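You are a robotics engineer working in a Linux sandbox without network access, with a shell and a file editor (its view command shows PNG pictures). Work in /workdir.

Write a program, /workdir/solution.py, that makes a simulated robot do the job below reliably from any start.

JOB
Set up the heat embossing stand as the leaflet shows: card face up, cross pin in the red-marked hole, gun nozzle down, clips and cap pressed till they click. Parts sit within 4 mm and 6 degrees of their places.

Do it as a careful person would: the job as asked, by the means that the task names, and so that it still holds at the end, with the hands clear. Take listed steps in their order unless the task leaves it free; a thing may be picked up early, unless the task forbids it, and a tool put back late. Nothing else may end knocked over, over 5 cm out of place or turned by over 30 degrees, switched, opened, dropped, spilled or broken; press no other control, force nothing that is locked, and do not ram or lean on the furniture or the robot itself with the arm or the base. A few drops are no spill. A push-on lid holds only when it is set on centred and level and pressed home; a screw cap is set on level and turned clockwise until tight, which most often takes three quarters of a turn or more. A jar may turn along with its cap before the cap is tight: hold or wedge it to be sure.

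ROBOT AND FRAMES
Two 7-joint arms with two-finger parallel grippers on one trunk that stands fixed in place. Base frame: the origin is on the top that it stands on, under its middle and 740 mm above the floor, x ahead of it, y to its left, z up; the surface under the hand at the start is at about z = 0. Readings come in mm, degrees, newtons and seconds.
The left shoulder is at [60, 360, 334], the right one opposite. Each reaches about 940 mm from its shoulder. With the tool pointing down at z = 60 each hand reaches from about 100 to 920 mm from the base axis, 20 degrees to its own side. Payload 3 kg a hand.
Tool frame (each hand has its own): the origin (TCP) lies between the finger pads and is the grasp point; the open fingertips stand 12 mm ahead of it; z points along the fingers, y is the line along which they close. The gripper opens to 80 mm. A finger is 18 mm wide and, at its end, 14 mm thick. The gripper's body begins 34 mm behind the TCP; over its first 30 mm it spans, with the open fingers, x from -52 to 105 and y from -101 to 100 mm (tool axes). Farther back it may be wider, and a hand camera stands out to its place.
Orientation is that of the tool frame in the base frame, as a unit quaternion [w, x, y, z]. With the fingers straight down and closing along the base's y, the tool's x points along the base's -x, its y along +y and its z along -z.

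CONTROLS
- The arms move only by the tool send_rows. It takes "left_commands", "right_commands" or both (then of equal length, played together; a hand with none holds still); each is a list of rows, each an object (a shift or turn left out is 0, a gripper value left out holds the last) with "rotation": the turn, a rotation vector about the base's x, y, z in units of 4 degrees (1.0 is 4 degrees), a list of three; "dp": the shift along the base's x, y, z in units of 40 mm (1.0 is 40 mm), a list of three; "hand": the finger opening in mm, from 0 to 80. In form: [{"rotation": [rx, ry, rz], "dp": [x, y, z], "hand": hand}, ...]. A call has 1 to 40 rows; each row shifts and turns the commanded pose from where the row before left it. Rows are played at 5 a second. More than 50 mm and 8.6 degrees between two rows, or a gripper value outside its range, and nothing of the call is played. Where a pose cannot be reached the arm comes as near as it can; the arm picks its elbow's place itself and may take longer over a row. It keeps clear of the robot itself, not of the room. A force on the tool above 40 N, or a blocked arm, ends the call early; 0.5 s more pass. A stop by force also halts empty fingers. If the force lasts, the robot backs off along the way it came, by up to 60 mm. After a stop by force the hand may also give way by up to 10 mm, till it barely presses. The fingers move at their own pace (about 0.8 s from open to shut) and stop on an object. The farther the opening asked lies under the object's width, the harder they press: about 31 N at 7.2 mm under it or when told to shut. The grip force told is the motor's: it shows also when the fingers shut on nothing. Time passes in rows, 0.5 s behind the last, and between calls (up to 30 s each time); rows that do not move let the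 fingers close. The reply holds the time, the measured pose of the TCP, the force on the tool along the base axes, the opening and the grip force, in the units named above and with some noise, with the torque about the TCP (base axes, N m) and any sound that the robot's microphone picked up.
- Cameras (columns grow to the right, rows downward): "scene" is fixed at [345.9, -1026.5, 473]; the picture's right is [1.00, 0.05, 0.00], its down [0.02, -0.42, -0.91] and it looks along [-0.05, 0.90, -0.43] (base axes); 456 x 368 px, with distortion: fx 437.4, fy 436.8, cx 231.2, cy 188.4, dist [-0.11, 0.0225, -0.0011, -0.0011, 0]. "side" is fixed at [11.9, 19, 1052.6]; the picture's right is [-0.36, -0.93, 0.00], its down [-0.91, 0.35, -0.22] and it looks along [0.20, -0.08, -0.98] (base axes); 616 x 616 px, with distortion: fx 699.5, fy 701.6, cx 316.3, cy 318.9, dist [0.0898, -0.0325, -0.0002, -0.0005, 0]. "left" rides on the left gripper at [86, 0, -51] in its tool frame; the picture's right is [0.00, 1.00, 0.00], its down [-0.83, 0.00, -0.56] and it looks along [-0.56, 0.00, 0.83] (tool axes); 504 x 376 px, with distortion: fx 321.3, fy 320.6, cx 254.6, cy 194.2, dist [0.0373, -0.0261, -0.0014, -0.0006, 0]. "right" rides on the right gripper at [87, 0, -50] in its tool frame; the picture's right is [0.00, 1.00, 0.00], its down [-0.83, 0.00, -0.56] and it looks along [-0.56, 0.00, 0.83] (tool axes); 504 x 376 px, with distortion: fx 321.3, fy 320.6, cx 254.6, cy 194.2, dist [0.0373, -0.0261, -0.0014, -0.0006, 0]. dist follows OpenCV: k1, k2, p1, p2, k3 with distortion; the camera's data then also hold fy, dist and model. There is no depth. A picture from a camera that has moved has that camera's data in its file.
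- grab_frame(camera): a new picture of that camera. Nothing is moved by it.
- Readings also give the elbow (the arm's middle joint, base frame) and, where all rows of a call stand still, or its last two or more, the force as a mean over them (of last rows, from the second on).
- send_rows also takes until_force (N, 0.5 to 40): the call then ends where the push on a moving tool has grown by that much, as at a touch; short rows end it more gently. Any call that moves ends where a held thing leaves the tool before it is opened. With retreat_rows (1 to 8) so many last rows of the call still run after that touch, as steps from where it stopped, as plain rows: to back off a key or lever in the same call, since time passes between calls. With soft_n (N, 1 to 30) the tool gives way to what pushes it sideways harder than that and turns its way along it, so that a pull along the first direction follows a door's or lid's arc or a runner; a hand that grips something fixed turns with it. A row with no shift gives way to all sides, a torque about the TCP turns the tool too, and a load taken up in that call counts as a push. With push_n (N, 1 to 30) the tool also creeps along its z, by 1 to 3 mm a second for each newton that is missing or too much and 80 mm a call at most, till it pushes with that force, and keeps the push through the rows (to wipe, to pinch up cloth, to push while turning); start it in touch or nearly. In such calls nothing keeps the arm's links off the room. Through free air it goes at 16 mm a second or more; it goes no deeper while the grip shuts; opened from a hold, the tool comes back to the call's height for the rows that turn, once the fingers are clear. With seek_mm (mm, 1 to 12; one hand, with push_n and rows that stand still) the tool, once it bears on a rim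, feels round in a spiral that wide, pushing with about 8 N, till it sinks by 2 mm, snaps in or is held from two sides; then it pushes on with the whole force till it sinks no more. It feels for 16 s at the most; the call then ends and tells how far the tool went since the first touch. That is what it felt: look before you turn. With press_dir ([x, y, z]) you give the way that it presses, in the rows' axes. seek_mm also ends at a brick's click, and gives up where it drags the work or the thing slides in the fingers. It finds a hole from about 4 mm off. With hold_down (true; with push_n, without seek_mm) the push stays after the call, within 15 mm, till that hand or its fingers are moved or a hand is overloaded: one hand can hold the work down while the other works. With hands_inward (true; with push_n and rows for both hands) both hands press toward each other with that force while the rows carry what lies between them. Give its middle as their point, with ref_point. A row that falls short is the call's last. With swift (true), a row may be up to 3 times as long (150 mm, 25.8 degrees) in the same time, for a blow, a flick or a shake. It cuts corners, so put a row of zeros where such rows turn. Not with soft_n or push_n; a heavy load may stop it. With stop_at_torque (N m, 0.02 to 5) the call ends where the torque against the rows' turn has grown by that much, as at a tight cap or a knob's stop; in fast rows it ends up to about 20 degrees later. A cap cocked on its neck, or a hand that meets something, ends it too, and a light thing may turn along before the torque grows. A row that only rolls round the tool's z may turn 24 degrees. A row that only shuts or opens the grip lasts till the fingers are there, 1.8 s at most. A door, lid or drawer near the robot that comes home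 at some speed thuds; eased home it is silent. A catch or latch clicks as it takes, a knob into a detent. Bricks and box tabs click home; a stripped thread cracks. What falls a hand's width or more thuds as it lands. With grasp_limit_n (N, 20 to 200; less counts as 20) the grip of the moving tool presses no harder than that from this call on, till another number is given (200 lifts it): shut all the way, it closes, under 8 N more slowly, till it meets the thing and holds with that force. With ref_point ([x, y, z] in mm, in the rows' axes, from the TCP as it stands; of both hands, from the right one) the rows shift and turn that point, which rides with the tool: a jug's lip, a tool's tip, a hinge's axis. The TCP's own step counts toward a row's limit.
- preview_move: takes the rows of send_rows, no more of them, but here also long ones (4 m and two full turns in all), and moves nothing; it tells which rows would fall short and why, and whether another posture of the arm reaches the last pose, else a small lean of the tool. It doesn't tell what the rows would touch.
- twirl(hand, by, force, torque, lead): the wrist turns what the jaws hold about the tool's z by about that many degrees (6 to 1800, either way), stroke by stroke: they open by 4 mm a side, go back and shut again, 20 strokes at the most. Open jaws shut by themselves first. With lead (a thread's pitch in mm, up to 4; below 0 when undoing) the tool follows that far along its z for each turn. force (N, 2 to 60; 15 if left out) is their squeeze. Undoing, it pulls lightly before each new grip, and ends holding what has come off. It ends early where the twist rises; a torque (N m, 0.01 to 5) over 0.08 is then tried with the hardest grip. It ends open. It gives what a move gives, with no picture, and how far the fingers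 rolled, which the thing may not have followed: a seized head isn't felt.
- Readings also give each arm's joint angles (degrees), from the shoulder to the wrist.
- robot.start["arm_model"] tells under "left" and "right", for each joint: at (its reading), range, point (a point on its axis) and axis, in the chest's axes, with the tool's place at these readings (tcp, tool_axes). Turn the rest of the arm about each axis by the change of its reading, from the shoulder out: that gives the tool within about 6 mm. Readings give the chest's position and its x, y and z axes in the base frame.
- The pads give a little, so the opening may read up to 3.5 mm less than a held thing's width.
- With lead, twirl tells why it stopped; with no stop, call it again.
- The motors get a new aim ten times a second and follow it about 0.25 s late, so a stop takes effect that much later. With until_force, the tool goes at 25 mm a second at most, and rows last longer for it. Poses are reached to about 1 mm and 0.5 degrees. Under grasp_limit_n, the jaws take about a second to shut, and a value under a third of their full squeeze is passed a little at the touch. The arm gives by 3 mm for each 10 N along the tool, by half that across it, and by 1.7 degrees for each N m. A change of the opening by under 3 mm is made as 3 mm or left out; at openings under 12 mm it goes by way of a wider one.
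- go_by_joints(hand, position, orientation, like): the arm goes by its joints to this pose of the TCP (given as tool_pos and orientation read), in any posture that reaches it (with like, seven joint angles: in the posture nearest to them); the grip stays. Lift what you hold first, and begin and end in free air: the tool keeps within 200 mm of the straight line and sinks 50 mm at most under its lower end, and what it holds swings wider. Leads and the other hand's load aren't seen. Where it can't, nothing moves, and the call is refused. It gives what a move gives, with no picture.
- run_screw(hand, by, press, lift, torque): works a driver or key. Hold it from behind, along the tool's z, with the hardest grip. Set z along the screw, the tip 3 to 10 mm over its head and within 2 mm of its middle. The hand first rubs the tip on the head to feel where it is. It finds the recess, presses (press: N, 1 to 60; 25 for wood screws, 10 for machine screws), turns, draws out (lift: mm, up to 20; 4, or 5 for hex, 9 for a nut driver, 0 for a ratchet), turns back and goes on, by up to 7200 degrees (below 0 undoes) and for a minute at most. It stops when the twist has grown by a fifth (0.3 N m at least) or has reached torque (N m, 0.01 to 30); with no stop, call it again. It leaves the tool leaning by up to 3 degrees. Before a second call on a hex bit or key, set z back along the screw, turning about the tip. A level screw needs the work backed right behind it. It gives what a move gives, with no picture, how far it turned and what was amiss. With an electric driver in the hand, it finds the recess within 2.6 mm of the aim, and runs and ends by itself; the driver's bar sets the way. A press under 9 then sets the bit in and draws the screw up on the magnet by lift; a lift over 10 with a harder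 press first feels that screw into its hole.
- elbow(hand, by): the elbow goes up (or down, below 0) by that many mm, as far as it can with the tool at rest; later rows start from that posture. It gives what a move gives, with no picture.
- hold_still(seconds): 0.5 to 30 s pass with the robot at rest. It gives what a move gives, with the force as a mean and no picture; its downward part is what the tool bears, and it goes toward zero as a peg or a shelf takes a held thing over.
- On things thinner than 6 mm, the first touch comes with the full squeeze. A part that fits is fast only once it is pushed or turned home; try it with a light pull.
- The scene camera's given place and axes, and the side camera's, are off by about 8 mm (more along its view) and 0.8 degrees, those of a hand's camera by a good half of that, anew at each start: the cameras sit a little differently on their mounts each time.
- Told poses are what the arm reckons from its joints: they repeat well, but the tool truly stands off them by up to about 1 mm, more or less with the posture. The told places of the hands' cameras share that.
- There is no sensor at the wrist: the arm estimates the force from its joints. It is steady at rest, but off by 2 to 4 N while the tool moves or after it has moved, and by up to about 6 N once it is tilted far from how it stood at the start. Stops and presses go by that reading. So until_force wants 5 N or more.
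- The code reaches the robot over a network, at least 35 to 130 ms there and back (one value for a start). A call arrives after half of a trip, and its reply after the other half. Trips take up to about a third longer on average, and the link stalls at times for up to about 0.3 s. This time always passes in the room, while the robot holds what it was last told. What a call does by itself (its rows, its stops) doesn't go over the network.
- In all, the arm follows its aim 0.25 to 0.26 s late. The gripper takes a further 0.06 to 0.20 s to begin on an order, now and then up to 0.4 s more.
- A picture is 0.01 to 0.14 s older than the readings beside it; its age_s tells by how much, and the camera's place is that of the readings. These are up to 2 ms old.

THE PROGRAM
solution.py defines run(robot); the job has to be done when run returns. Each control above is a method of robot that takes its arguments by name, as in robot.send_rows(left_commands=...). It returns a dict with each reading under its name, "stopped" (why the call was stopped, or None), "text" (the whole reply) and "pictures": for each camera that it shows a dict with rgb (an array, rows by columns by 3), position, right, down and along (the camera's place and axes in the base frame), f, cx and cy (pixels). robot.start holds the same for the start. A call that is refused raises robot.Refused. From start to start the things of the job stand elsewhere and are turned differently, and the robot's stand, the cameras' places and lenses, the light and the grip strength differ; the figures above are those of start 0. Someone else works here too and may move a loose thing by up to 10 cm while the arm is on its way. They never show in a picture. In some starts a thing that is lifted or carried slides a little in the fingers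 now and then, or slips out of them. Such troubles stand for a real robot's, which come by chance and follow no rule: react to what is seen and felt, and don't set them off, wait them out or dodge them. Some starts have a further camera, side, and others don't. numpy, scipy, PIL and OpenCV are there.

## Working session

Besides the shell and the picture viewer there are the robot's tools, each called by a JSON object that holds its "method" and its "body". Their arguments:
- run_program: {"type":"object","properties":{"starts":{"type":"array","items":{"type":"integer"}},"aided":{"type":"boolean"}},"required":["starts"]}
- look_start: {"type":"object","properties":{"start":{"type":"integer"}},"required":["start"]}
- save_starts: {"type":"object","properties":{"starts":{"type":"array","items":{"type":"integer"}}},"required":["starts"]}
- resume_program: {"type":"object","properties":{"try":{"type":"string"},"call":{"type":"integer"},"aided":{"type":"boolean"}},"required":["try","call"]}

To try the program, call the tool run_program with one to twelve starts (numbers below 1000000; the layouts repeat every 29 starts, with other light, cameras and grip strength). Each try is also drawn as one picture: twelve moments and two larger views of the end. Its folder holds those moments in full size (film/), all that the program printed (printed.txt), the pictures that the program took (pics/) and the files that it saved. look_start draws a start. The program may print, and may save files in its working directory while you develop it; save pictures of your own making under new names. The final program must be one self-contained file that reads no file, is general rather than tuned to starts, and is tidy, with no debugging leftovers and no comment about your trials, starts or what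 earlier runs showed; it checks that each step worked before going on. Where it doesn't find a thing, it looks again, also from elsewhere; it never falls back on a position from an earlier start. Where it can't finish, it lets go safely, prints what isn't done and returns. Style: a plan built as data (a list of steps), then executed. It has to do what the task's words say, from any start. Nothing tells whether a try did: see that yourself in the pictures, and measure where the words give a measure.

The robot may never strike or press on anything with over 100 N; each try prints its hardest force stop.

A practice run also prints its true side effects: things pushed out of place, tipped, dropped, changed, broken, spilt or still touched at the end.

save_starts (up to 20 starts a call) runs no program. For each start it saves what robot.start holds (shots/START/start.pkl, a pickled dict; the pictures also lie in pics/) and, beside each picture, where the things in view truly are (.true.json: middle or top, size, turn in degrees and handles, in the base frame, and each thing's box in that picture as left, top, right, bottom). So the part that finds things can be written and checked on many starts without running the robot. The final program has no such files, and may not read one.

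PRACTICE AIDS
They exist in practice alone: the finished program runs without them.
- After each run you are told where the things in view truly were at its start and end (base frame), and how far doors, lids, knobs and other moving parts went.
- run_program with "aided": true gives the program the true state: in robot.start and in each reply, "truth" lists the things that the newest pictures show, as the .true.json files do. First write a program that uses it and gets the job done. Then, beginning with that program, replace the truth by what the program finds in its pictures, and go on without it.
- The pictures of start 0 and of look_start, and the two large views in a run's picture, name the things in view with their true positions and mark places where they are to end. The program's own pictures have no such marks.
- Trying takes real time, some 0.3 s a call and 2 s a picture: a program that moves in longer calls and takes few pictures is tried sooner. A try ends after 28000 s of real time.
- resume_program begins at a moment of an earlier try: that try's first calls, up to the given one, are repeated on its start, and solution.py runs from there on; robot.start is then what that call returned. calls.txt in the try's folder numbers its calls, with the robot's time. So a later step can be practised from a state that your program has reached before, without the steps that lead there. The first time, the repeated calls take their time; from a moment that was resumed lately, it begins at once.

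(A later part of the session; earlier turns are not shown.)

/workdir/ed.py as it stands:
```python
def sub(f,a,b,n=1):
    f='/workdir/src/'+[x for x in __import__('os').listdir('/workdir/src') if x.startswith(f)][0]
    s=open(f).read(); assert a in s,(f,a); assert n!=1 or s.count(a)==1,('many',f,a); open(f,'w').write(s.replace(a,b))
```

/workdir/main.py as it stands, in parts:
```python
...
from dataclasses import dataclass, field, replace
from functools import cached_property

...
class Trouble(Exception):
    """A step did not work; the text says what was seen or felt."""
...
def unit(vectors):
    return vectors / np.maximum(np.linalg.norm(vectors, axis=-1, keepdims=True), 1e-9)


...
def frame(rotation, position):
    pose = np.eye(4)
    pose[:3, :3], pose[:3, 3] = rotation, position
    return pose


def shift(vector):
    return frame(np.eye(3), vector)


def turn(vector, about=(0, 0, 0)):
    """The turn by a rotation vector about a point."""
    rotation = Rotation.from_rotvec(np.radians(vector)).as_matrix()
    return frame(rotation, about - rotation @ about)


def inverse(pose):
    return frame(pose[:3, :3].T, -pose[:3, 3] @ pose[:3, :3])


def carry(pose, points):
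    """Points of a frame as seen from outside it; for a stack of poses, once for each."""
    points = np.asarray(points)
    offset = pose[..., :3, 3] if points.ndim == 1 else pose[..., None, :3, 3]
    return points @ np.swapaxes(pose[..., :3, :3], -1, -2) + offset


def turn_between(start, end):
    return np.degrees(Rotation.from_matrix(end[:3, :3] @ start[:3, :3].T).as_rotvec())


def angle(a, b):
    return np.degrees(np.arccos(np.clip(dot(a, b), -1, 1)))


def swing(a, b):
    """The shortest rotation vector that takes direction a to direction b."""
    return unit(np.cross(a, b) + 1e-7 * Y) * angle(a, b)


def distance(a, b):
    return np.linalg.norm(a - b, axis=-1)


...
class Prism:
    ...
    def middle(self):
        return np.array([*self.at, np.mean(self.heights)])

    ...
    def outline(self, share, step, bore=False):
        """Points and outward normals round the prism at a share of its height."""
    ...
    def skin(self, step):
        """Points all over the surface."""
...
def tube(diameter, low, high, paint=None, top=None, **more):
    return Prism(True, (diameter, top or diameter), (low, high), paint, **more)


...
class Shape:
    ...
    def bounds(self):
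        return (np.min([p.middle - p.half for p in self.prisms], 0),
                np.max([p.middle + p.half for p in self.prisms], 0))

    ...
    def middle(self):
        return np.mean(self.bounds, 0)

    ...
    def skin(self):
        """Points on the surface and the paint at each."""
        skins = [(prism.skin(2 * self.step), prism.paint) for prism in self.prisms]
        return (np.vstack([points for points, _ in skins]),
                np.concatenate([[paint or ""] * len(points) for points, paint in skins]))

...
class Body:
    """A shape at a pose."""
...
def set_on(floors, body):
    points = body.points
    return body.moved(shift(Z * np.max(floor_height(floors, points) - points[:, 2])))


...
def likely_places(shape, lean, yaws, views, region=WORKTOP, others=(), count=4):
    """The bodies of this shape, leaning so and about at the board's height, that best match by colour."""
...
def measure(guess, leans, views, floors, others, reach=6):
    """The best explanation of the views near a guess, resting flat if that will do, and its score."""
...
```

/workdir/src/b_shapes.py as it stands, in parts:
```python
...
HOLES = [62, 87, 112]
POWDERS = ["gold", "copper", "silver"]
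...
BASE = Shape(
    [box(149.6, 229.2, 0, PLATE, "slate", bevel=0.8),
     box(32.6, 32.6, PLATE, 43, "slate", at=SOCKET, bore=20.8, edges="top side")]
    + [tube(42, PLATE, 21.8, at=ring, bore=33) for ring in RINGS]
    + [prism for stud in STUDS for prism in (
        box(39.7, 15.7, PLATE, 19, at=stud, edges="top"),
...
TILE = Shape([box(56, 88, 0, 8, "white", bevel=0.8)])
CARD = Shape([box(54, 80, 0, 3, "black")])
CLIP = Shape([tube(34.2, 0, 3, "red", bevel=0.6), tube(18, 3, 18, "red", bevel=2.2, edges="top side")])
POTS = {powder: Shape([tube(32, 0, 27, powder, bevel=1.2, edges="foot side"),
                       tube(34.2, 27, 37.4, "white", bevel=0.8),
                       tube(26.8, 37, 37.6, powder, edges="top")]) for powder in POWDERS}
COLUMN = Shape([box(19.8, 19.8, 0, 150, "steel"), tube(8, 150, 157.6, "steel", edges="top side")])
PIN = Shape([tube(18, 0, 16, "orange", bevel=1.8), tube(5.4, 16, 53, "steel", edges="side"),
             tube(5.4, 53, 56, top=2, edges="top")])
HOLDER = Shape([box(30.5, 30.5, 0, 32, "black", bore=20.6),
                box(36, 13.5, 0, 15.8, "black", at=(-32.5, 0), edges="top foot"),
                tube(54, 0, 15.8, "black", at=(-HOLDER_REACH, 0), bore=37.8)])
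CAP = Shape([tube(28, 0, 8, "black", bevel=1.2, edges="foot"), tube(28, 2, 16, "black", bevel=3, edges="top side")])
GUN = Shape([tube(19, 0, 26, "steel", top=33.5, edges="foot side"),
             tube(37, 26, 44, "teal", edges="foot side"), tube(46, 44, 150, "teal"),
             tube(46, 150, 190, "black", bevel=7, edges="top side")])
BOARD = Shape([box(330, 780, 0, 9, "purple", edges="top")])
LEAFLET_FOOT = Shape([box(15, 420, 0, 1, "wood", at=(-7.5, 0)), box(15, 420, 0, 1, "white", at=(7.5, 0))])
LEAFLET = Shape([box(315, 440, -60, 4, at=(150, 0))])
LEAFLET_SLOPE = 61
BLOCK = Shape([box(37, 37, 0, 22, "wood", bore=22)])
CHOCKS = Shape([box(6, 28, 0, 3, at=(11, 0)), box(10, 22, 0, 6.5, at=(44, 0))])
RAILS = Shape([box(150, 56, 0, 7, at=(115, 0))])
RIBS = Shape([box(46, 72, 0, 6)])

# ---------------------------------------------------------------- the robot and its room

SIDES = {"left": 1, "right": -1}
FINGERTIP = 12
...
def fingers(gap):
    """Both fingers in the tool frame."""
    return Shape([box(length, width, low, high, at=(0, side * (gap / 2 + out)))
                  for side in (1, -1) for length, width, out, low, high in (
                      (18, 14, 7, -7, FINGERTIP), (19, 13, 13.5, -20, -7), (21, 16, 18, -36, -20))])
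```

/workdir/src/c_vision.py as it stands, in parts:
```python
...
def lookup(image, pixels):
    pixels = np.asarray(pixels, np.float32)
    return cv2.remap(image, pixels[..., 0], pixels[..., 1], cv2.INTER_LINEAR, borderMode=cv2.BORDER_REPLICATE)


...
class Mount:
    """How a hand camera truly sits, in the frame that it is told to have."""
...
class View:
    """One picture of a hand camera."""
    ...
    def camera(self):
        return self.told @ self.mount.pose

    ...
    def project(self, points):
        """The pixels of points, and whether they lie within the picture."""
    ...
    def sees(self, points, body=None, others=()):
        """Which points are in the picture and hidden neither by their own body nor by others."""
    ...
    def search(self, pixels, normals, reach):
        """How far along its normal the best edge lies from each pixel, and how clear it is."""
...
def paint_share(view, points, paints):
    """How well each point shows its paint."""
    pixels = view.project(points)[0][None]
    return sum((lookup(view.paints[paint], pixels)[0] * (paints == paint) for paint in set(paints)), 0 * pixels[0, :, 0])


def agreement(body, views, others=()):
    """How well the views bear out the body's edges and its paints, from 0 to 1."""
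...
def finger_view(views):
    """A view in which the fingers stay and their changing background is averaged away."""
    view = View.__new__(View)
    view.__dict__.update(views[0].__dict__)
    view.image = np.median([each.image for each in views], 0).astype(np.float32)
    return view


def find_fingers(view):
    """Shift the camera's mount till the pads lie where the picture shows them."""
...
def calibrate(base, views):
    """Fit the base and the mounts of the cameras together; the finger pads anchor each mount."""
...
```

```bash
cd /workdir; python3 - <<'E'
from ed import sub
sub('b','''# ---------------------------------------------------------------- the robot and its room
''','''# ---------------------------------------------------------------- how the parts are gripped

DOWN = turn(180 * Y)
ROUND = range(0, 360, 10)


def grips(points, headings, tilts, backs=(0,)):
    """Tool poses in a part's frame, with their costs; in each list the earlier entries are the better."""
    return [(shift(point) @ turn(heading * Z) @ turn(tilt * Y) @ DOWN @ shift(-back * Z),
             0.25 * first + 0.3 * second + 0.02 * third)
            for first, point in enumerate(points) for second, back in enumerate(backs)
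            for third, tilt in enumerate(tilts) for heading in headings]


def both_ways(*tilts):
    return [sign * tilt for tilt in tilts for sign in (1, -1)[:1 + (tilt != 0)]]


@dataclass(eq=False)
class Kind:
    """A sort of part: how it may rest, how it is gripped, and the turns that leave it the same."""
    shape: Shape
    leans: tuple
    width: float
    grips: list
    spins: tuple = (0,)
    squeeze: float = 200
    rest: Shape = None


def on_axis(*heights):
    return [(0, 0, height) for height in heights]


KINDS = {
    "gun": Kind(GUN, (90,), 46, grips(on_axis(105, 115, 95), [0], both_ways(*range(90, 54, -5)), (0, 3)),
                ROUND, rest=RAILS),
    "holder": Kind(HOLDER, (0,), 13.5, grips([(-31, 0, z) for z in (15, 17, 19)], [0, 180],
                                             both_ways(*range(0, 46, 5)))),
    "card": Kind(CARD, (0,), 54, grips([(0, y, 10.5) for y in (0, 12, -12)], [90, 270], [0], (0, 1.3)),
                 squeeze=20, rest=RIBS),
    "tile": Kind(TILE, (0,), 56, grips([(0, y, 13.7) for y in (0, 10, -10, 18, -18)], [90, 270],
                                       both_ways(0, 8, 16), (0, 1, 2)), (0, 180)),
    "column": Kind(COLUMN, (0, 90), 20, grips(on_axis(136), [0, 90, 180, 270], both_ways(*range(0, 91, 10))),
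                   rest=BLOCK),
    "pin": Kind(PIN, (90,), 18, grips(on_axis(8, 6), [0], both_ways(*range(105, 146, 5)), (5, 6.5, 8, 9.5)),
                range(0, 360, 5), rest=CHOCKS),
    "clip": Kind(CLIP, (0,), 18, grips(on_axis(17, 19, 21), [0], both_ways(0, 10, 20, 30)), ROUND),
    **{powder + " pot": Kind(POTS[powder], (0, 88), 34, grips(on_axis(31), [0], both_ways(*range(0, 85, 6))), ROUND)
       for powder in POWDERS},
    "cap": Kind(CAP, (0,), 28, grips(on_axis(14.5, 16.5, 18.5), [0], both_ways(0, 10, 20, 30)), ROUND)}

# ---------------------------------------------------------------- the robot and its room
''')
s=open('src/b_shapes.py').read()
s+='''
PALM = Shape([box(48, 204, -60, -35), box(66, 204, -110, -60), box(28, 34, -86, -46, at=(-39, 0)),
              box(38, 28, -88, -48, at=(89, 0)), box(40, 20, -115, -74, at=(52, 0))])
WRIST = tube(110, -270, -110)
ROOM = [Body(Shape([prism]), np.eye(4)) for prism in (
    box(3000, 3000, -500, 0), box(1000, 3000, 0, 1000, at=(1245, 0)), box(3000, 1000, 0, 1000, at=(0, 1095)),
    tube(108, 0, 52), box(164, 62, 0, 102, at=(-9, 0)), box(122, 52, 0, 1000, at=(-50, 0)),
    *(tube(150, 0, 420, at=(60, 360 * side)) for side in SIDES.values()))]


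@cache
def hand_points(gap):
    """Points on the hand in the tool frame, and the room that each one needs."""
    tips = np.vstack([prism.skin(7) for prism in fingers(gap).prisms])
    palm = np.vstack([prism.skin(14) for prism in PALM.prisms])
    palm, wrist = palm[(palm[:, 2] > -90) & (PALM.gap(palm) > -1)], WRIST.skin(30)
    return (np.vstack([tips, palm, wrist]),
            np.r_[np.interp(tips[:, 2], (-20, FINGERTIP), (3, 1)), [6] * len(palm), [12] * len(wrist)])

'''
open('src/b_shapes.py','w').write(s)
sub('a','import cached_property','import cache, cached_property')
E
cat > src/e_arm.py <<'E'
# ---------------------------------------------------------------- moving an arm

def posture(side, tools):
    """For tool poses, about how an arm with its elbow up stands: its reach and its three wrist joints."""
    shoulder, axis = np.array([60, 360 * side, 334]), tools[..., :3, 2]
    flange = wrist = tools[..., :3, 3] - 212 * axis
    for _ in range(4):
        out, reach = unit(wrist - shoulder), distance(wrist, shoulder)
        normal = unit(np.cross(Z, out))
        droop = (np.arccos(np.clip((reach ** 2 + 47600) / (786 * reach), -1, 1)) + 0.21)[..., None]
        forearm = np.cos(droop) * out - np.sin(droop) * np.cross(out, normal)
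        back = unit(dot(forearm, axis)[..., None] * axis - forearm)
        wrist = flange + 88 * back
    spin = side * np.degrees(np.arctan2(dot(back, tools[..., :3, 1]), dot(back, tools[..., :3, 0])))
    return reach, angle(unit(np.cross(forearm, axis)), normal), angle(forearm, axis), (spin + 225) % 360 - 180


def strain(value, easy, limit):
    """Nothing while a value is easy, rising to one at its limit, and endless beyond."""
    share = np.maximum((value - easy) / (limit - easy), 0)
    return np.where(share > 1, np.inf, share ** 2)


def awkwardness(side, tools):
    reach, roll, bend, spin = posture(side, tools)
    return (2 * strain(reach, 560, 705) + 3 * strain(reach, 380, 250) + 2 * strain(roll, 40, 150)
            + 2 * strain(bend, 45, 10) + strain(np.abs(spin), 0, 156)
            + 2 * strain(angle(tools[..., :3, 2], -Z), 0, 100))


def line(start, end, length=45, degrees=8, twist=0):
    """Poses from start to end in even steps, with so many whole extra turns about the tool's z."""
    bow = swing(start[:3, 2], end[:3, 2])
    roll = turn_between(turn(bow) @ start, end) @ end[:3, 2] + 360 * twist
    count = int(max(distance(start[:3, 3], end[:3, 3]) / length, np.hypot(np.linalg.norm(bow), roll) / degrees)) + 1
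    return [frame((turn(share * bow) @ start @ turn(share * roll * Z))[:3, :3],
                  start[:3, 3] + share * (end[:3, 3] - start[:3, 3])) for share in np.arange(1, count + 1) / count]


def sweep(side, start, end):
    """The line from start to end that keeps the last joint of the wrist within its range."""
    def excursion(poses):
        return np.abs(np.unwrap(posture(side, np.array([start] + poses))[3], period=360)).max()

    return min((line(start, end, twist=twist) for twist in (0, 1, -1)), key=excursion)


def backed(tool, length):
    return tool @ shift(-length * Z)


def near(a, b, length, degrees):
    return distance(a[:3, 3], b[:3, 3]) < length and np.linalg.norm(turn_between(a, b)) < degrees


class Arm:
    """One arm with its hand and camera."""

    def __init__(self, robot, name):
        self.robot, self.name, self.side = robot, name, SIDES[name]
        self.mount, self.load, self.clicks = Mount(), None, 0
        self.parking = frame(DOWN[:3, :3], [480, 420 * self.side, 480])
        self.read(robot.start)
        self.camera = inverse(self.pose) @ View(robot.start["pictures"][name], self.pose, self.gap, self.mount).told

    def read(self, reply):
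        w, x, y, z = reply[self.name + "_orientation"]
        self.pose = frame(Rotation.from_quat([x, y, z, w]).as_matrix(), reply[self.name + "_tool_pos"])
        self.gap = reply[self.name + "_finger_gap"]
        self.joints = reply[self.name + "_joint angles"]
        return reply

    def look(self):
        picture = self.robot.grab_frame(camera=self.name)["pictures"][self.name]
        return View(picture, self.pose, self.gap, self.mount)

    def rows(self, poses):
        return [{"dp": ((b[:3, 3] - a[:3, 3]) / 40).tolist(), "rotation": (turn_between(a, b) / 4).tolist()}
                for a, b in zip([self.pose] + poses, poses)]

    def send(self, rows, **options):
        """Play rows; tell whether the call was stopped."""
        try:
            reply = self.read(self.robot.send_rows(**{self.name + "_commands": rows}, **options))
        except self.robot.Refused as refusal:
            raise Trouble(f"the {self.name} arm refused a move ({refusal})") from refusal
        self.clicks += any(sound in str(reply.get("heard")) for sound in ("snap", "click"))
        if self.load and self.gap < self.load.kind.width - 6:
            part, self.load = self.load, None
            raise Trouble(f"the {part.name} has left the fingers")
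        return reply["stopped"] is not None

    def reaches(self, poses):
        """Whether the arm can follow these poses from where it is."""
        rows = self.rows(poses[::-len(poses) // 39][::-1])
        try:
            reply = self.robot.preview_move(**{self.name + "_commands": rows})
        except self.robot.Refused:
            return False
        return not any("would fall short" in key for key in reply)

    def follow(self, poses, opening=None):
        """Go through free air."""
        rows = self.rows(poses)
        if opening:
            rows[0]["hand"] = float(opening)
        for first in range(0, len(rows), 40):
            if self.send(rows[first:first + 40]):
                raise Trouble(f"the {self.name} arm was stopped on its way")
        if not near(self.pose, poses[-1], 8, 4):
            raise Trouble(f"the {self.name} arm fell short")

    def settle(self, pose, within=0.45):
        """Come to rest at a pose close by, as exactly as the arm can."""
        for _ in range(6):
            if near(self.pose, pose, within, within):
                return
            self.follow(line(self.pose, pose, 10, 3))

    def feel(self, pose, step=2.0, force=7):
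        """Go straight toward a pose till something is touched; tell whether it was."""
        return self.send(self.rows(line(self.pose, pose, max(step, distance(self.pose[:3, 3], pose[:3, 3]) / 39))),
                         until_force=force)

    def open(self, opening):
        self.load = None
        self.send([{"hand": float(min(opening, 80))}] + [{}] * 2)

    def shut(self, squeeze=200):
        self.send([{"hand": 0.0}] + [{}] * 3, grasp_limit_n=squeeze)

    def aimed(self, point, heading, tilt, length):
        """The tool pose that shows a point in the middle of the picture, from so far."""
        tool = turn(heading * Z) @ turn(tilt * Y) @ DOWN
        return shift(point - carry(tool @ self.camera, length * Z)) @ tool


E
cat > src/f_scene.py <<'E'
# ---------------------------------------------------------------- what is known of the worktop

FOUND = 0.36


@dataclass(eq=False)
class Part:
    """A thing of the kit, where it is, and the pictures taken since it came there."""
    name: str
    kind: Kind
    body: Body = None
    views: list = field(default_factory=list)
    in_hand: np.ndarray = None


def redness(points, views, body):
    """How much redder than green these points of a body show."""
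    points = carry(body.pose, points)
    seen = [lookup(view.image, view.project(points)[0][None])[0, view.sees(points, body)] for view in views]
    red, green, _ = np.vstack(seen + [np.ones((1, 3))]).sum(0)
    return np.log(red / green)


def patch(x, y, z):
    return np.array(list(itertools.product(x, y, z)), float)


def card_facing(body, views):
    """The card's pose with its copper hexagon toward its -y."""
    half = patch(range(-18, 19), range(-28, -9), [3])
    return max((Body(CARD, body.pose @ turn(spin * Z)) for spin in (0, 180)), key=lambda b: redness(half, views, b))


def red_band(body, views, height):
    return redness(patch([-10], range(-7, 8), np.arange(-2, 3) + height), views, body)


def column_facing(body, views):
    """The column's pose with its red band toward its -x."""
    return max((Body(COLUMN, body.pose @ turn(spin * Z)) for spin in (0, 90, 180, 270)),
               key=lambda b: max(red_band(b, views, height) for height in HOLES))


class Scene:
    """Both arms, the parts, and all else that is in the way."""

    def __init__(self, robot):
        self.arms = [Arm(robot, name) for name in SIDES]
        self.parts = {name: Part(name, kind) for key, kind in KINDS.items()
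                      for name in (["first clip", "second clip"] if key == "clip" else [key])}
        self.base = Part("base", None)
        self.board, self.fixtures, self.region, self.shunned = None, [], WORKTOP, []

    @property
    def floors(self):
        return [self.board, self.base.body]

    def others(self, part=None):
        """The things on the board other than this part."""
        return [each.body for each in (self.base, *self.parts.values()) if each.body and each is not part]

    def obstacles(self, part=None):
        return ROOM + self.fixtures + self.others(part)

    def find_stand(self, views):
        """Find the board, the base and the leaflet, and calibrate the cameras on the base."""
        yaws = np.arange(-10, 10.1, 1)
        self.board = set_on([], likely_places(BOARD, 0, yaws, views, count=1)[0])
        base = calibrate(search(BASE, [0], views, [self.board], [])[0], views)
        if agreement(base, views) < 0.25:
            raise Trouble("the base was not found")
        self.base.body = base
        self.board = fit(self.board, views, (8, 8, 0.01, 0.01, 0.01, 2), [base])
        foot = set_on([], likely_places(LEAFLET_FOOT, 0, yaws, views, count=1)[0])
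        self.fixtures = [self.board, Body(LEAFLET, foot.pose @ turn(-LEAFLET_SLOPE * Y))]
        if foot.middle[0] > base.middle[0]:
            self.region = (WORKTOP[0], np.array([foot.middle[0] + 10, WORKTOP[1][1]]))

    def find_at_start(self, part, views):
        """Find a part as it is laid out, and note the rest that it lies on."""
        if part.kind.rest is BLOCK:
            corners = self.board.points[:, :2]
            body, score = search(Shape(COLUMN.prisms + BLOCK.prisms), [0], views, [self.board], self.others(part),
                                 (corners.min(0) + 20, corners.max(0) - 20))
            self.note(part, Body(COLUMN, body.pose), score, views)
        if not part.body:
            self.find(part, views, [self.board], self.region)
        if part.body and part.kind.rest:
            pose = part.body.pose
            ahead = pose[:3, 0] if pose[2, 2] > 0.7 else pose[:3, 2]
            self.fixtures.append(Body(part.kind.rest, frame(
                turn(np.degrees(np.arctan2(ahead[1], ahead[0])) * Z)[:3, :3], [*pose[:2, 3], BOARD.bounds[1][2]])))

    def find(self, part, views, floors, region):
        others = self.others(part)
        self.note(part, *search(part.kind.shape, part.kind.leans, views, floors, others, region), views)

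    def note(self, part, body, score, views):
        """Take a match for the part if it is good enough."""
        facing = {CARD: card_facing, COLUMN: column_facing}.get(body.shape, lambda body, views: body)
        part.body, part.views = (facing(body, views), list(views)) if score > FOUND else (None, [])

    def refine(self, part, view):
        """Measure a resting part anew with a closer view; forget its place if it is not there."""
        others = self.others(part)
        for views in (part.views + [view], [view]):
            body, _ = measure(part.body, part.kind.leans, views, self.floors, others, 5)
            if agreement(body, [view], others) > FOUND:
                part.body, part.views = body, views
                return
        part.body, part.views = None, []
        raise Trouble(f"the {part.name} is not where it was")

    def track(self, part, view, spread):
        """Measure a part of the stand again, so that it is known as this hand sees it now."""
        part.body = fit(part.body, [view], spread, self.others(part), 3)

    def follow_load(self, arm):
        arm.load.body = Body(arm.load.kind.shape, arm.pose @ arm.load.in_hand)

    def measure_load(self, arm, view):
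        """Measure how the part sits in the fingers, where it may have slid."""
        self.follow_load(arm)
        part, others = arm.load, self.others(arm.load)
        fits = [fit(part.body, [view], spread, others, reach, arm.pose[:3, :3], arm.pose[:3, 3])
                for spread, reach in (((1, 0.5, 0.7, 0.7, 2, 0.7), 3), ((5, 0.5, 5, 1, 10, 1), 8))]
        scores = np.array([agreement(body, [view], others) for body in fits]) * [1.1, 1]
        part.body = fits[np.argmax(scores)]
        part.in_hand = inverse(arm.pose) @ part.body.pose


E
cat > src/g_planning.py <<'E'
# ---------------------------------------------------------------- planning grips and paths

STAND_OFF = 45
PLAY_TO_TAKE, PLAY_TO_LEAVE = 14, 8
REGRIP = 6


@dataclass(eq=False)
class Place:
    """Where a part goes: its pose on a host, and from how far it goes there along which of its own axes."""
    host: Part
    pose: np.ndarray
    travel: float = 15
    way: tuple = (0, 0, -1)
    clicks: bool = False

    @property
    def goal(self):
        return self.host.body.pose @ self.pose if self.host else self.pose

    @property
    def direction(self):
        return self.goal[:3, :3] @ self.way


@dataclass(eq=False)
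class Leg:
    """One grip on a part: the arm, the tool's pose where it takes the part, and where it leaves it."""
    arm: Arm
    taking: np.ndarray
    leaving: np.ndarray
    grip: np.ndarray
    place: Place


def room(tools, points, needs, obstacles):
    """For each tool pose, the least room to spare round the points that ride on the tool."""
    spare = np.full(len(tools), 25.0)
    for first in range(0, len(tools), 200):
        some = slice(first, first + 200)
        spots = carry(tools[some], points)
        low, high = spots.min((0, 1)), spots.max((0, 1))
        for body in obstacles:
            if distance(np.clip(body.middle, low, high), body.middle) < body.shape.radius + 30:
                spare[some] = np.minimum(spare[some], (body.gap(spots) - needs).min(1))
    return spare


def stances(scene, part, pose, play, lead):
    """For each arm and grip, the best tool pose at the part in this pose, and its cost.

    The hand must have room there, on its way off along the fingers, and where it is led in from.
    """
    kind = part.kind
    spins = np.array([turn(spin * Z) for spin in kind.spins])
    tools = pose @ spins @ np.array([grip for grip, _ in kind.grips])[:, None]
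    costs = np.array([awkwardness(arm.side, tools) for arm in scene.arms])
    for cost, arm in zip(costs, scene.arms):
        for bad in (bad for owner, bad in scene.shunned if owner is arm):
            cost += 3 * np.exp(-np.square((tools - bad) / [0.5, 0.5, 0.5, 60]).sum((-1, -2)))
    points, needs = hand_points(kind.width + play)
    body = Body(kind.shape, pose)
    for moved, obstacles in ((tools, [body]), (backed(tools, STAND_OFF / 2), [body]),
                             (backed(tools, STAND_OFF), [body]), (shift(lead) @ tools, [])):
        usable = np.isfinite(costs).any(0)
        obstacles = scene.obstacles(part) + obstacles
        spare = room(moved[usable], points, needs, obstacles)
        wider = room(moved[usable], points[needs > 2], needs[needs > 2], obstacles) if moved is tools else 25
        costs[:, usable] += np.where(spare < 0, np.inf, 0) + strain(wider, 8, -1)
    best = np.argmin(costs, 2)
    return costs.min(2), tools[np.arange(len(tools)), best]


def free_places(scene, part):
    """Ways to set a part down on the two emptiest spots of the board."""
    low, high = BOARD.bounds
    spots = carry(scene.board.pose, patch(np.arange(low[0] + 50, high[0] - 40, 15),
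                                          np.arange(low[1] + 50, high[1] - 40, 15), [high[2]]))
    things = scene.others(part) + scene.fixtures[1:] + ROOM[1:]
    space = np.min([body.gap(spots + 8 * Z, 130) for body in things], 0)
    space += 0.25 * np.minimum(spots[:, 0], 330) - 0.05 * np.abs(spots[:, 1])
    places = []
    for _ in range(2):
        spot = spots[np.argmax(space)]
        space[distance(spots, spot) < 150] = -np.inf
        for lean in part.kind.leans:
            for yaw in range(0, 360, 360 if lean == 0 and len(part.kind.spins) > 2 else 45):
                pose = shift(spot) @ turn(yaw * Z) @ turn(lean * Y) @ shift(-part.kind.shape.middle)
                body = set_on([scene.board], Body(part.kind.shape, pose))
                if min(thing.gap(body.points).min() for thing in things) > 10:
                    places.append(Place(None, body.pose, way=tuple(-body.pose[2, :3])))
    return places


def best_leg(scene, part, place):
    """The next grip that brings a part toward its place, by way of a free spot if need be."""
    def leaving(place):
        return stances(scene, part, place.goal, PLAY_TO_LEAVE, -place.travel * place.direction)

    def joint(a, b):
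        return a[0] + b[0] + [cost for _, cost in part.kind.grips]

    start, end = stances(scene, part, part.body.pose, PLAY_TO_TAKE, 20 * Z), leaving(place)
    options = [(joint(start, end), end, place)]
    if options[0][0].min() > REGRIP:
        spots = {spot: leaving(spot) for spot in free_places(scene, part)}
        last = {spot: joint(there, end).min() + REGRIP for spot, there in spots.items()}
        for spot, there in spots.items():
            rest = min([last[spot]] + [joint(there, spots[other]).min() + REGRIP + last[other] for other in spots])
            options.append((joint(start, there) + rest, there, spot))
    costs, there, place = min(options, key=lambda option: option[0].min())
    if np.isinf(costs.min()):
        raise Trouble(f"no grip on the {part.name} leaves the hand enough room")
    index = np.unravel_index(np.argmin(costs), costs.shape)
    return Leg(scene.arms[index[0]], start[1][index], there[1][index], part.kind.grips[index[1]][0], place)


def route(scene, arm, start, end, gap, part=None, in_hand=None):
    """A path up, across and down, as low as the things on the way allow."""
    points, needs = hand_points(round(gap))
    if part:
        load = carry(in_hand, part.kind.shape.skin[0])
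        points, needs = np.vstack([points, load]), np.r_[needs, [3] * len(load)]
    obstacles = scene.obstacles(part)
    direct = line(start, end, 8, 3)
    if len(direct) < 4 and room(np.array(direct), points, needs, obstacles).min() >= 0:
        return line(start, end)
    low = min(start[2, 3], end[2, 3])
    for bulge, height in itertools.product((0, 80), np.arange(low, 500, 20)):
        up, over = (shift(max(height - pose[2, 3], 0) * Z) @ pose for pose in (start, end))
        across = sweep(arm.side, up, over)
        across = [shift(bulge * np.sin(np.pi * (k + 1) / len(across)) * X * min(1, len(across) / 12)) @ pose
                  for k, pose in enumerate(across)] if bulge else across
        probes = [pose for a, b in zip([up] + across, across) for pose in line(a, b, 16)]
        if room(np.array([up] + probes), points, needs, obstacles).min() > 14:
            return [pose for a, b in zip([start, up] + across, [up] + across + [end]) for pose in line(a, b)]
    raise Trouble(f"the {arm.name} hand has no free path")


E
python3 -c "import dev"
```

```text
(no output)
```

```bash
cd /workdir; python3 - <<'E'
from ed import sub
sub('g','''        for bad in (bad for owner, bad in scene.shunned if owner is arm):
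            cost += 3 * np.exp(-np.square((tools - bad) / [0.5, 0.5, 0.5, 60]).sum((-1, -2)))
''','''        for other, extra in [(backed(arm.pose, -STAND_OFF), -0.6)] + [(bad, 3) for bad in arm.shunned]:
            cost += extra * np.exp(-np.square((tools - other) / [0.5, 0.5, 0.5, 60]).sum((-1, -2)))
''')
sub('f','self.board, self.fixtures, self.region, self.shunned = None, [], WORKTOP, []','self.board, self.fixtures, self.region = None, [], WORKTOP')
sub('e','self.mount, self.load, self.clicks = Mount(), None, 0','self.mount, self.load, self.clicks, self.shunned = Mount(), None, 0, []')
E
cat > src/h_skills.py <<'E'
# ---------------------------------------------------------------- getting about and looking

OVERVIEW = {"left": [(400, 290, 20), (400, 60, 20), (240, 100, 34), (260, 300, 34)],
            "right": [(400, -400, 20), (400, -170, 20), (240, -70, 34), (260, -270, 34)]}


def park(scene, arm):
    if not near(arm.pose, arm.parking, 30, 20):
        arm.follow(route(scene, arm, arm.pose, arm.parking, arm.gap))


def make_way(scene, arm):
    for other in scene.arms:
        if other is not arm:
            park(scene, other)


def travel(scene, arm, pose, opening=None):
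    """Bring a hand and its load to a pose, with the other arm out of the way."""
    make_way(scene, arm)
    load = (arm.load, arm.load.in_hand) if arm.load else ()
    arm.follow(route(scene, arm, arm.pose, pose, max(arm.gap, opening or 0), *load), opening)


def look_from(scene, arm, pose):
    travel(scene, arm, pose, 80)
    return arm.look()


def overview(scene):
    """Pictures of the whole worktop from above."""
    return [look_from(scene, arm, arm.aimed([x, y, 400], 0, tilt, 0))
            for arm in scene.arms for x, y, tilt in OVERVIEW[arm.name]]


def look_round(scene, point, length=260, count=2):
    """Pictures of a point from well different sides."""
    ways = list(itertools.product(range(0, 360, 30), (5, 20, 35)))
    tools = np.array([[arm.aimed(point, heading, tilt, length) for heading, tilt in ways] for arm in scene.arms])
    costs = np.array([awkwardness(arm.side, poses) + 0.5 * near(arm.pose, arm.parking, 30, 20)
                      + np.where(room(poses, *hand_points(80), scene.obstacles()) > 18, 0, np.inf)
                      for arm, poses in zip(scene.arms, tools)])
    rays = (tools @ scene.arms[0].camera)[..., :3, 2]
    views = []
    while len(views) < count and np.isfinite(costs.min()):
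        index = np.unravel_index(np.argmin(costs), costs.shape)
        views.append(look_from(scene, scene.arms[index[0]], tools[index]))
        costs += 3 * np.exp(-np.square(angle(rays, rays[index]) / 25))
    return views


def survey(scene):
    """Calibrate the hand cameras and find everything."""
    views = overview(scene)
    for arm in scene.arms:
        find_fingers(finger_view([view for view in views if view.mount is arm.mount]))
    middle = likely_places(BASE, 0, np.arange(0, 360, 4), views, count=1)[0].middle
    for arm in scene.arms[::-1]:
        views += [look_from(scene, arm, arm.aimed(middle, heading * arm.side, tilt, 330))
                  for heading, tilt in ((-50, 10), (50, 20))]
    scene.find_stand(views)
    for part in scene.parts.values():
        scene.find_at_start(part, views)
    return views


def relocate(scene, part, last):
    """Look for a part round the point where it was last, then everywhere."""
    part.body = None
    if last is not None:
        spot = np.array([*last[:2], 10])
        scene.find(part, look_round(scene, spot, 340, 3), scene.floors,
                   (spot[:2] - 160, np.minimum(spot[:2] + 160, scene.region[1])))
    if not part.body:
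        scene.find(part, overview(scene), scene.floors, scene.region)
    if not part.body:
        raise Trouble(f"the {part.name} was not found")


# ---------------------------------------------------------------- taking and placing

NUDGES = [(0, 0), (0, 0), (1, 0), (-1, 0), (0, 1), (0, -1), (1.5, 1.5), (-1.5, -1.5), (1.5, -1.5), (-1.5, 1.5)]


def feasible(scene, part, leg):
    """Whether the arm can go through with a leg; the end that it cannot reach is shunned from now on."""
    arm, before = leg.arm, backed(leg.taking, STAND_OFF)
    hover = shift(-leg.place.travel * leg.place.direction) @ leg.leaving
    make_way(scene, arm)
    path = route(scene, arm, arm.pose, before, 80) + line(before, leg.taking)
    if not arm.reaches(path):
        arm.shunned.append(leg.taking)
        return False
    path += route(scene, arm, leg.taking, hover, part.kind.width, part, inverse(leg.grip)) + line(hover, leg.leaving)
    if not arm.reaches(path):
        arm.shunned.append(leg.leaving)
        return False
    return True


def approach(scene, part, place):
    """Plan a leg and look at the part from just before the grip, till plan and picture agree."""
    looked = None
    for _ in range(14):
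        leg = best_leg(scene, part, place)
        arm, before = leg.arm, backed(leg.taking, STAND_OFF)
        if not feasible(scene, part, leg):
            continue
        if looked is arm and near(arm.pose, before, 12, 12):
            return leg
        travel(scene, arm, before, min(80, part.kind.width + 30))
        scene.refine(part, arm.look())
        looked = arm
    raise Trouble(f"no arm reaches the {part.name} and its place")


def take(scene, part, leg):
    arm, kind = leg.arm, part.kind
    arm.follow(line(arm.pose, backed(leg.taking, STAND_OFF)) * 2, min(80, kind.width + PLAY_TO_TAKE))
    for rest, step in ((5, 5), (0, 2), (0, 2)):
        if not near(arm.pose, leg.taking, 0.7, 0.7):
            touched = arm.feel(backed(leg.taking, rest), step)
    if touched and not near(arm.pose, leg.taking, 2, 2):
        arm.shunned.append(leg.taking)
        raise Trouble(f"the hand touched something on its way to the {part.name}")
    arm.shut(kind.squeeze)
    if not kind.width - 4 < arm.gap < kind.width + 2.5:
        raise Trouble(f"the fingers shut to {arm.gap:.0f} mm, which does not fit the {part.name}")
    held = inverse(arm.pose) @ part.body.pose @ leg.grip
    centred = shift(-held[1, 3] * Y) @ turn(swing(held[:3, 1], Y), held[:3, 3]) @ held
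    arm.load, part.in_hand, part.views = part, centred @ inverse(leg.grip), []


def press(arm, direction):
    """Push along a direction till a click is heard."""
    clicks = arm.clicks
    for _ in range(3):
        stopped = arm.feel(shift(7 * direction) @ arm.pose, 1, 30)
        if arm.clicks > clicks or stopped:
            break
    return arm.clicks > clicks


def put(scene, part, leg):
    """Bring the part to its place and feel it home, with small nudges while it is held up short."""
    arm, place = leg.arm, leg.place
    spin = inverse(place.goal) @ leg.leaving @ inverse(leg.grip)

    def tool_at(depth, nudge=(0, 0)):
        return shift(depth * place.direction) @ place.goal @ shift([*nudge, 0]) @ spin @ inverse(part.in_hand)

    travel(scene, arm, tool_at(-place.travel))
    for nudge in NUDGES:
        view = arm.look()
        scene.measure_load(arm, view)
        if place.host:
            scene.track(place.host, view, (1, 1, 0.7, 0.2, 0.2, 0.7) if place.host is scene.base else [1.5] * 6)
        arm.settle(tool_at(-place.travel, nudge))
        arm.feel(tool_at(2, nudge))
        short = (tool_at(0)[:3, 3] - arm.pose[:3, 3]) @ place.direction
        if short < (5 if place.clicks else 1.8):
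            break
        arm.follow(line(arm.pose, shift((short - place.travel) * place.direction) @ arm.pose, 8))
    else:
        raise Trouble(f"the {part.name} is held up {short:.0f} mm short of its place")
    if place.clicks:
        press(arm, place.direction)
    scene.follow_load(arm)
    arm.open(part.kind.width + PLAY_TO_LEAVE)
    arm.follow(line(arm.pose, backed(arm.pose, STAND_OFF), 10))


E
cat > src/i_plan.py <<'E'
# ---------------------------------------------------------------- the job

@dataclass
class Step:
    text: str
    part: Part
    place: Place


def ring_colours(base, views):
    """The powder that belongs in each ring."""
    band = tube(37.5, 21.8, 21.8).outline(0, 4)[0]

    def share(ring, powder):
        points = carry(base.pose, band + [*ring, 0])
        return sum(paint_share(view, points, np.full(len(points), powder)) @ view.sees(points) for view in views)

    return max(itertools.permutations(POWDERS), key=lambda order: sum(map(share, RINGS, order)))


def make_plan(scene, views):
    """The steps of the leaflet, in its order."""
    parts, base = scene.parts, scene.base
    column, holder = parts["column"], parts["holder"]
    hole = max(HOLES, key=lambda height: red_band(column.body, column.views, height))
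    return [
        Step("lay the tile in its seat", parts["tile"], Place(base, shift([*SEAT, PLATE]), 12)),
        Step("lay the card face up on the tile", parts["card"], Place(base, shift([*SEAT, PLATE + 8]), 12)),
        *(Step(f"press the {name} on its stud", parts[name], Place(base, shift([*stud, 25]), 13, clicks=True))
          for name, stud in zip(("first clip", "second clip"), STUDS)),
        *(Step(f"stand the {powder} pot in its ring", parts[powder + " pot"], Place(base, shift([*ring, PLATE]), 14))
          for powder, ring in zip(ring_colours(base.body, views), RINGS)),
        Step("stand the column in its socket", column, Place(base, shift([*SOCKET, PLATE]), 35)),
        Step("push the pin through the red-marked hole", parts["pin"],
             Place(column, shift([0, -33, hole]) @ turn(-90 * X), 39, (0, 0, 1))),
        Step("lower the holder down the column onto the pin", holder, Place(column, shift([0, 0, hole + 2.5]), 72)),
        Step("press the cap on the column", parts["cap"], Place(column, shift([0, 0, 150]), 14, clicks=True)),
        Step("hang the gun nozzle down in the holder's ring", parts["gun"],
             Place(holder, shift([-HOLDER_REACH, 0, 15.8 - 44]), 50))]


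def perform(scene, step):
    part = step.part
    for _ in range(6):
        last = part.body.middle if part.body else None
        try:
            leg = approach(scene, part, step.place)
            take(scene, part, leg)
            put(scene, part, leg)
            scene.refine(part, leg.arm.look())
            if leg.place is step.place:
                return
        except Trouble as trouble:
            print(f"{step.text}: {trouble}")
            raise


def run(robot):
    scene = Scene(robot)
    for step in make_plan(scene, survey(scene)):
        perform(scene, step)
    for arm in scene.arms:
        park(scene, arm)
E
cat > dbg.py <<'E'


# ======== DEBUG
import time as _time, traceback as _tb
np.set_printoptions(precision=1, suppress=True, linewidth=200)
_T = {'truth': [], 't': 0, 'n': 0, 'seen': set()}
_NAMES = {'tile': 'white tile', 'card': 'powdered card', 'column': 'square column', 'pin': 'cross pin', 'holder': 'holder arm', 'cap': 'column cap',
          'gun': 'heat gun', 'first clip': 'red clip', 'second clip': 'red clip', 'base': 'stand base'}
def _err(part):
    if not part.body: return 'none'
    key = _NAMES.get(part.name, part.name.replace(' pot', ' powder pot'))
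    c = [t for t in _T['truth'] if key in t['name']]
    if not c: return f'at{part.body.middle} lean {angle(part.body.pose[:3,2],Z):.1f}'
    t = min(c, key=lambda t: distance(part.body.middle, t['centre']))
    return f"e{part.body.middle - t['centre']} lean {angle(part.body.pose[:3,2],Z):.1f}/{t['tilt']}"
def _log(*a): print(f"[{_T['n']} {_T['t']:.0f}]", *a, flush=True)
class _Robot:
    def __init__(s, r): s.r = r; s.start = r.start; s.Refused = r.Refused; _T['truth'] = r.start.get('truth', [])
    def __getattr__(s, k):
        def call(**kw):
            _T['n'] += 1
            rep = getattr(s.r, k)(**kw)
            if k == 'grab_frame': _T['truth'] = rep.get('truth', [])
            _T['t'] = rep.get('t', _T['t']); _T['rep'] = rep
            for key in rep:
                if key not in s.start and key not in ('truth',):
                    if key.startswith('stops so far'): continue
                    if k != 'preview_move' or 'short' in key: _log('   ', k, key, '=', str(rep[key])[:150])
            if rep.get('stopped') and 'as much as was asked' not in rep['stopped']: _log('    STOPPED', rep['stopped'][:160])
            return rep
        return call
def _wrap(owner, name, after):
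    f = owner[name] if isinstance(owner, dict) else getattr(owner, name)
    def g(*a, **k):
        t0 = _time.process_time(); r = f(*a, **k); _T['cpu'] = _time.process_time() - t0; after(r, *a, **k); return r
    owner.__setitem__(name, g) if isinstance(owner, dict) else setattr(owner, name, g)
def _tool(p): return f"{p[:3,3].round()} tilt {angle(p[:3,2],-Z):.0f} cam {np.degrees(np.arctan2(p[1,0],p[0,0])):.0f}"
def _leg(r, scene, part, place):
    _log('leg', part.name, r.arm.name, _tool(r.taking), '->', _tool(r.leaving), 'STAGE' if r.place is not place else '', f"{_T['cpu']:.1f}s")
_wrap(globals(), 'best_leg', _leg)
_wrap(Scene, 'refine', lambda r, s, p, v: _log('  refine', p.name, _err(p), f"{agreement(p.body,[v],s.others(p)):.2f}", len(p.views)))
_wrap(Scene, 'track', lambda r, s, p, v, *a: _log('  track', p.name, _err(p), f"{agreement(p.body,[v],s.others(p)):.2f}"))
_wrap(Scene, 'measure_load', lambda r, s, arm, v: _log('  load', arm.load.name, _err(arm.load), f"{agreement(arm.load.body,[v],s.others(arm.load)):.2f}"))
_wrap(Scene, 'find', lambda r, s, p, *a: _log('  find', p.name, _err(p)))
def _feel(r, arm, pose, *a, **k):
    rep = _T['rep']; _log('  feel', 'touch' if r else 'free', arm.pose[:3,3] - pose[:3,3], 'F', rep[arm.name + '_contact_force'], 'gap', arm.gap)
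_wrap(Arm, 'feel', _feel)
_wrap(Arm, 'shut', lambda r, arm, *a: _log('  shut', arm.gap, np.round(arm.joints)))
_wrap(Arm, 'settle', lambda r, arm, pose, *a: _log('  settle', arm.pose[:3,3] - pose[:3,3], np.round(arm.joints)))
_make_plan = make_plan
def make_plan(scene, views):
    import pickle
    plan = _make_plan(scene, views)
    return [s for s in plan if not ONLY or any(k in s.part.name for k in ONLY)]
_run = run
def run(robot):
    try: _run(_Robot(robot))
    except Exception: print(_tb.format_exc()[-700:])
    _log('cpu', _time.process_time())
E
cat > build.py <<'E'
import sys,glob
s=''.join(open(f).read() for f in sorted(glob.glob('/workdir/src/*.py')))
if 'final' not in sys.argv: s+=open('/workdir/dbg.py').read()+f'ONLY = {sys.argv[1:]}\n'
compile(s,'s','exec'); open('/workdir/solution.py','w').write(s); print(len(s.split('\n')),'lines')
E
python3 build.py
```

```text
1501 lines
```

{"method": "run_program", "body": {"starts": [1], "aided": true}}

```text
start 1: the program ran to its end; ended at 159 s after 116 calls; force stops 0; side effects: stand tile is still touched; picture: runs/010_start1/film.png
truly, at the start (base frame, mm): gold powder pot middle [225.0, -139.0, 28.0], turned -62.0 degrees; copper powder pot middle [235.0, -192.0, 28.0], turned -88.0 degrees; silver powder pot middle [164.0, -110.0, 19.0], turned 80.0 degrees; white tile middle [549.0, 155.0, 13.0], turned 175.0 degrees; powdered card middle [380.0, 205.0, 20.0], turned -90.0 degrees; square column middle [490.0, 85.0, 88.0], turned -90.0 degrees; cross pin middle [406.0, -288.0, 18.0], turned 152.0 degrees; holder arm middle [372.0, 95.0, 25.0], turned -90.0 degrees; cordless heat gun middle [496.0, -360.0, 32.0], turned -180.0 degrees; red clip middle [184.0, 184.0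, 9.0], turned 178.0 degrees; red clip middle [306.0, 264.0, 18.0], turned 46.0 degrees; column cap middle [251.0, 53.0, 17.0], turned 21.0 degrees; heat stand leaflet middle [676.0, -145.0, 133.0], turned -89.0 degrees; napkin middle [431.0, 461.0, 27.0], its own corners [[329.0, 567.0, 45.0], [367.0, 430.0, 0.0], [522.0, 366.0, 8.0], [581.0, 447.0, 15.0]], 23% lying open; stand base middle [430.0, -100.0, 31.0], turned -90.0 degrees; purple project board middle [385.0, -100.0, 16.0], turned -90.0 degrees
truly, at the end (base frame, mm): gold powder pot middle [225.0, -139.0, 28.0], turned -62.0 degrees; copper powder pot middle [235.0, -192.0, 28.0], turned -88.0 degrees; silver powder pot middle [164.0, -110.0, 19.0], turned 80.0 degrees; white tile middle [400.0, -63.0, 39.0], turned 91.0 degrees; powdered card middle [380.0, 205.0, 20.0], turned -90.0 degrees; square column middle [490.0, 85.0, 88.0], turned -90.0 degrees; cross pin middle [406.0, -288.0, 18.0], turned 154.0 degrees; holder arm middle [372.0, 95.0, 25.0], turned -90.0 degrees; cordless heat gun middle [496.0, -360.0, 32.0], turned -180.0 degrees; red clip middle [184.0, 184.0, 9.0], turned 178.0 degrees; red clip middle [306.0, 264.0, 18.0], turned 46.0 degrees; column cap middle [251.0, 53.0, 17.0], turned 21.0 degrees; stand base middle [430.0, -100.0, 31.0], turned -90.0 degrees; purple project board middle [385.0, -100.0, 16.0], turned -90.0 degrees; heat stand leaflet middle [676.0, -145.0, 133.0], turned -89.0 degrees
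sked; the commanded pose now lies on the row's line, as far along as the tool got
[105 150]   feel touch [ 0.2 -0.2 13. ] F [1.3, 0.9, -1.4] gap 55.4
[106 150]     send_rows left joints allow a turn about the tool's z of = [210.0, -190.0]
[107 150]     grab_frame taken = 
[107 150]   load tile e[-1.3 -1.1 -0.3] lean 0.8/1 0.79
[107 150]   track base e[-0.7 -1.2 -0.5] lean 0.2/0 0.48
[108 152]     send_rows left joints allow a turn about the tool's z of = [210.0, -190.0]
[108 152]   settle [0.  0.3 0.3] [ 36.  30.  14. 124. -20.  31. -23.]
[109 153]     send_rows left joints allow a turn about the tool's z of = [210.0, -190.0]
[109 153]     send_rows stopped in row 4 (left hand) = the force on the tool changed by as much as was asked; the commanded pose now lies on the row's line, as far along as the tool got
[109 153]   feel touch [ 0.2 -0.8 12.7] F [0.6, 0.5, 0.6] gap 55.4
[110 154]     send_rows left joints allow a turn about the tool's z of = [210.0, -190.0]
[111 154]     grab_frame taken = 
[111 154]   load tile e[-1.7 -1.3 -0.3] lean 0.3/1 0.82
[111 154]   track base e[-0.9 -1.2 -0.4] lean 0.2/0 0.49
[112 155]     send_rows left joints allow a turn about the tool's z of = [210.0, -190.0]
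[113 156]     send_rows left joints allow a turn about the tool's z of = [210.0, -190.0]
[114 157]     send_rows left joints allow a turn about the tool's z of = [210.0, -190.0]
[114 157]   settle [-0.2  0.2 -0.1] [ 37.  30.  14. 125. -21.  31. -22.]
[115 158]     send_rows left joints allow a turn about the tool's z of = [210.0, -190.0]
[115 158]     send_rows stopped in row 3 (left hand) = the force on the tool changed by as much as was asked; the commanded pose now lies on the row's line, as far along as the tool got
[115 158]   feel touch [-0.2  0.5 13.2] F [1.4, 0.7, 0.2] gap 55.4
[116 159]     send_rows left joints allow a turn about the tool's z of = [210.0, -190.0]
lay the tile in its seat: the tile is held up 11 mm short of its place
Traceback (most recent call last):
  File "solution.py", line 1497, in run
    try: _run(_Robot(robot))
         ~~~~^^^^^^^^^^^^^^^
  File "solution.py", line 1438, in run
    perform(scene, step)
    ~~~~~~~^^^^^^^^^^^^^
  File "solution.py", line 1426, in perform
    put(scene, part, leg)
    ~~~^^^^^^^^^^^^^^^^^^
  File "solution.py", line 1370, in put
    raise Trouble(f"the {part.name} is held up {short:.0f} mm short of its place")
<run_path>.Trouble: the tile is held up 11 mm short of its place

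[116 159] cpu 36.082789334
```

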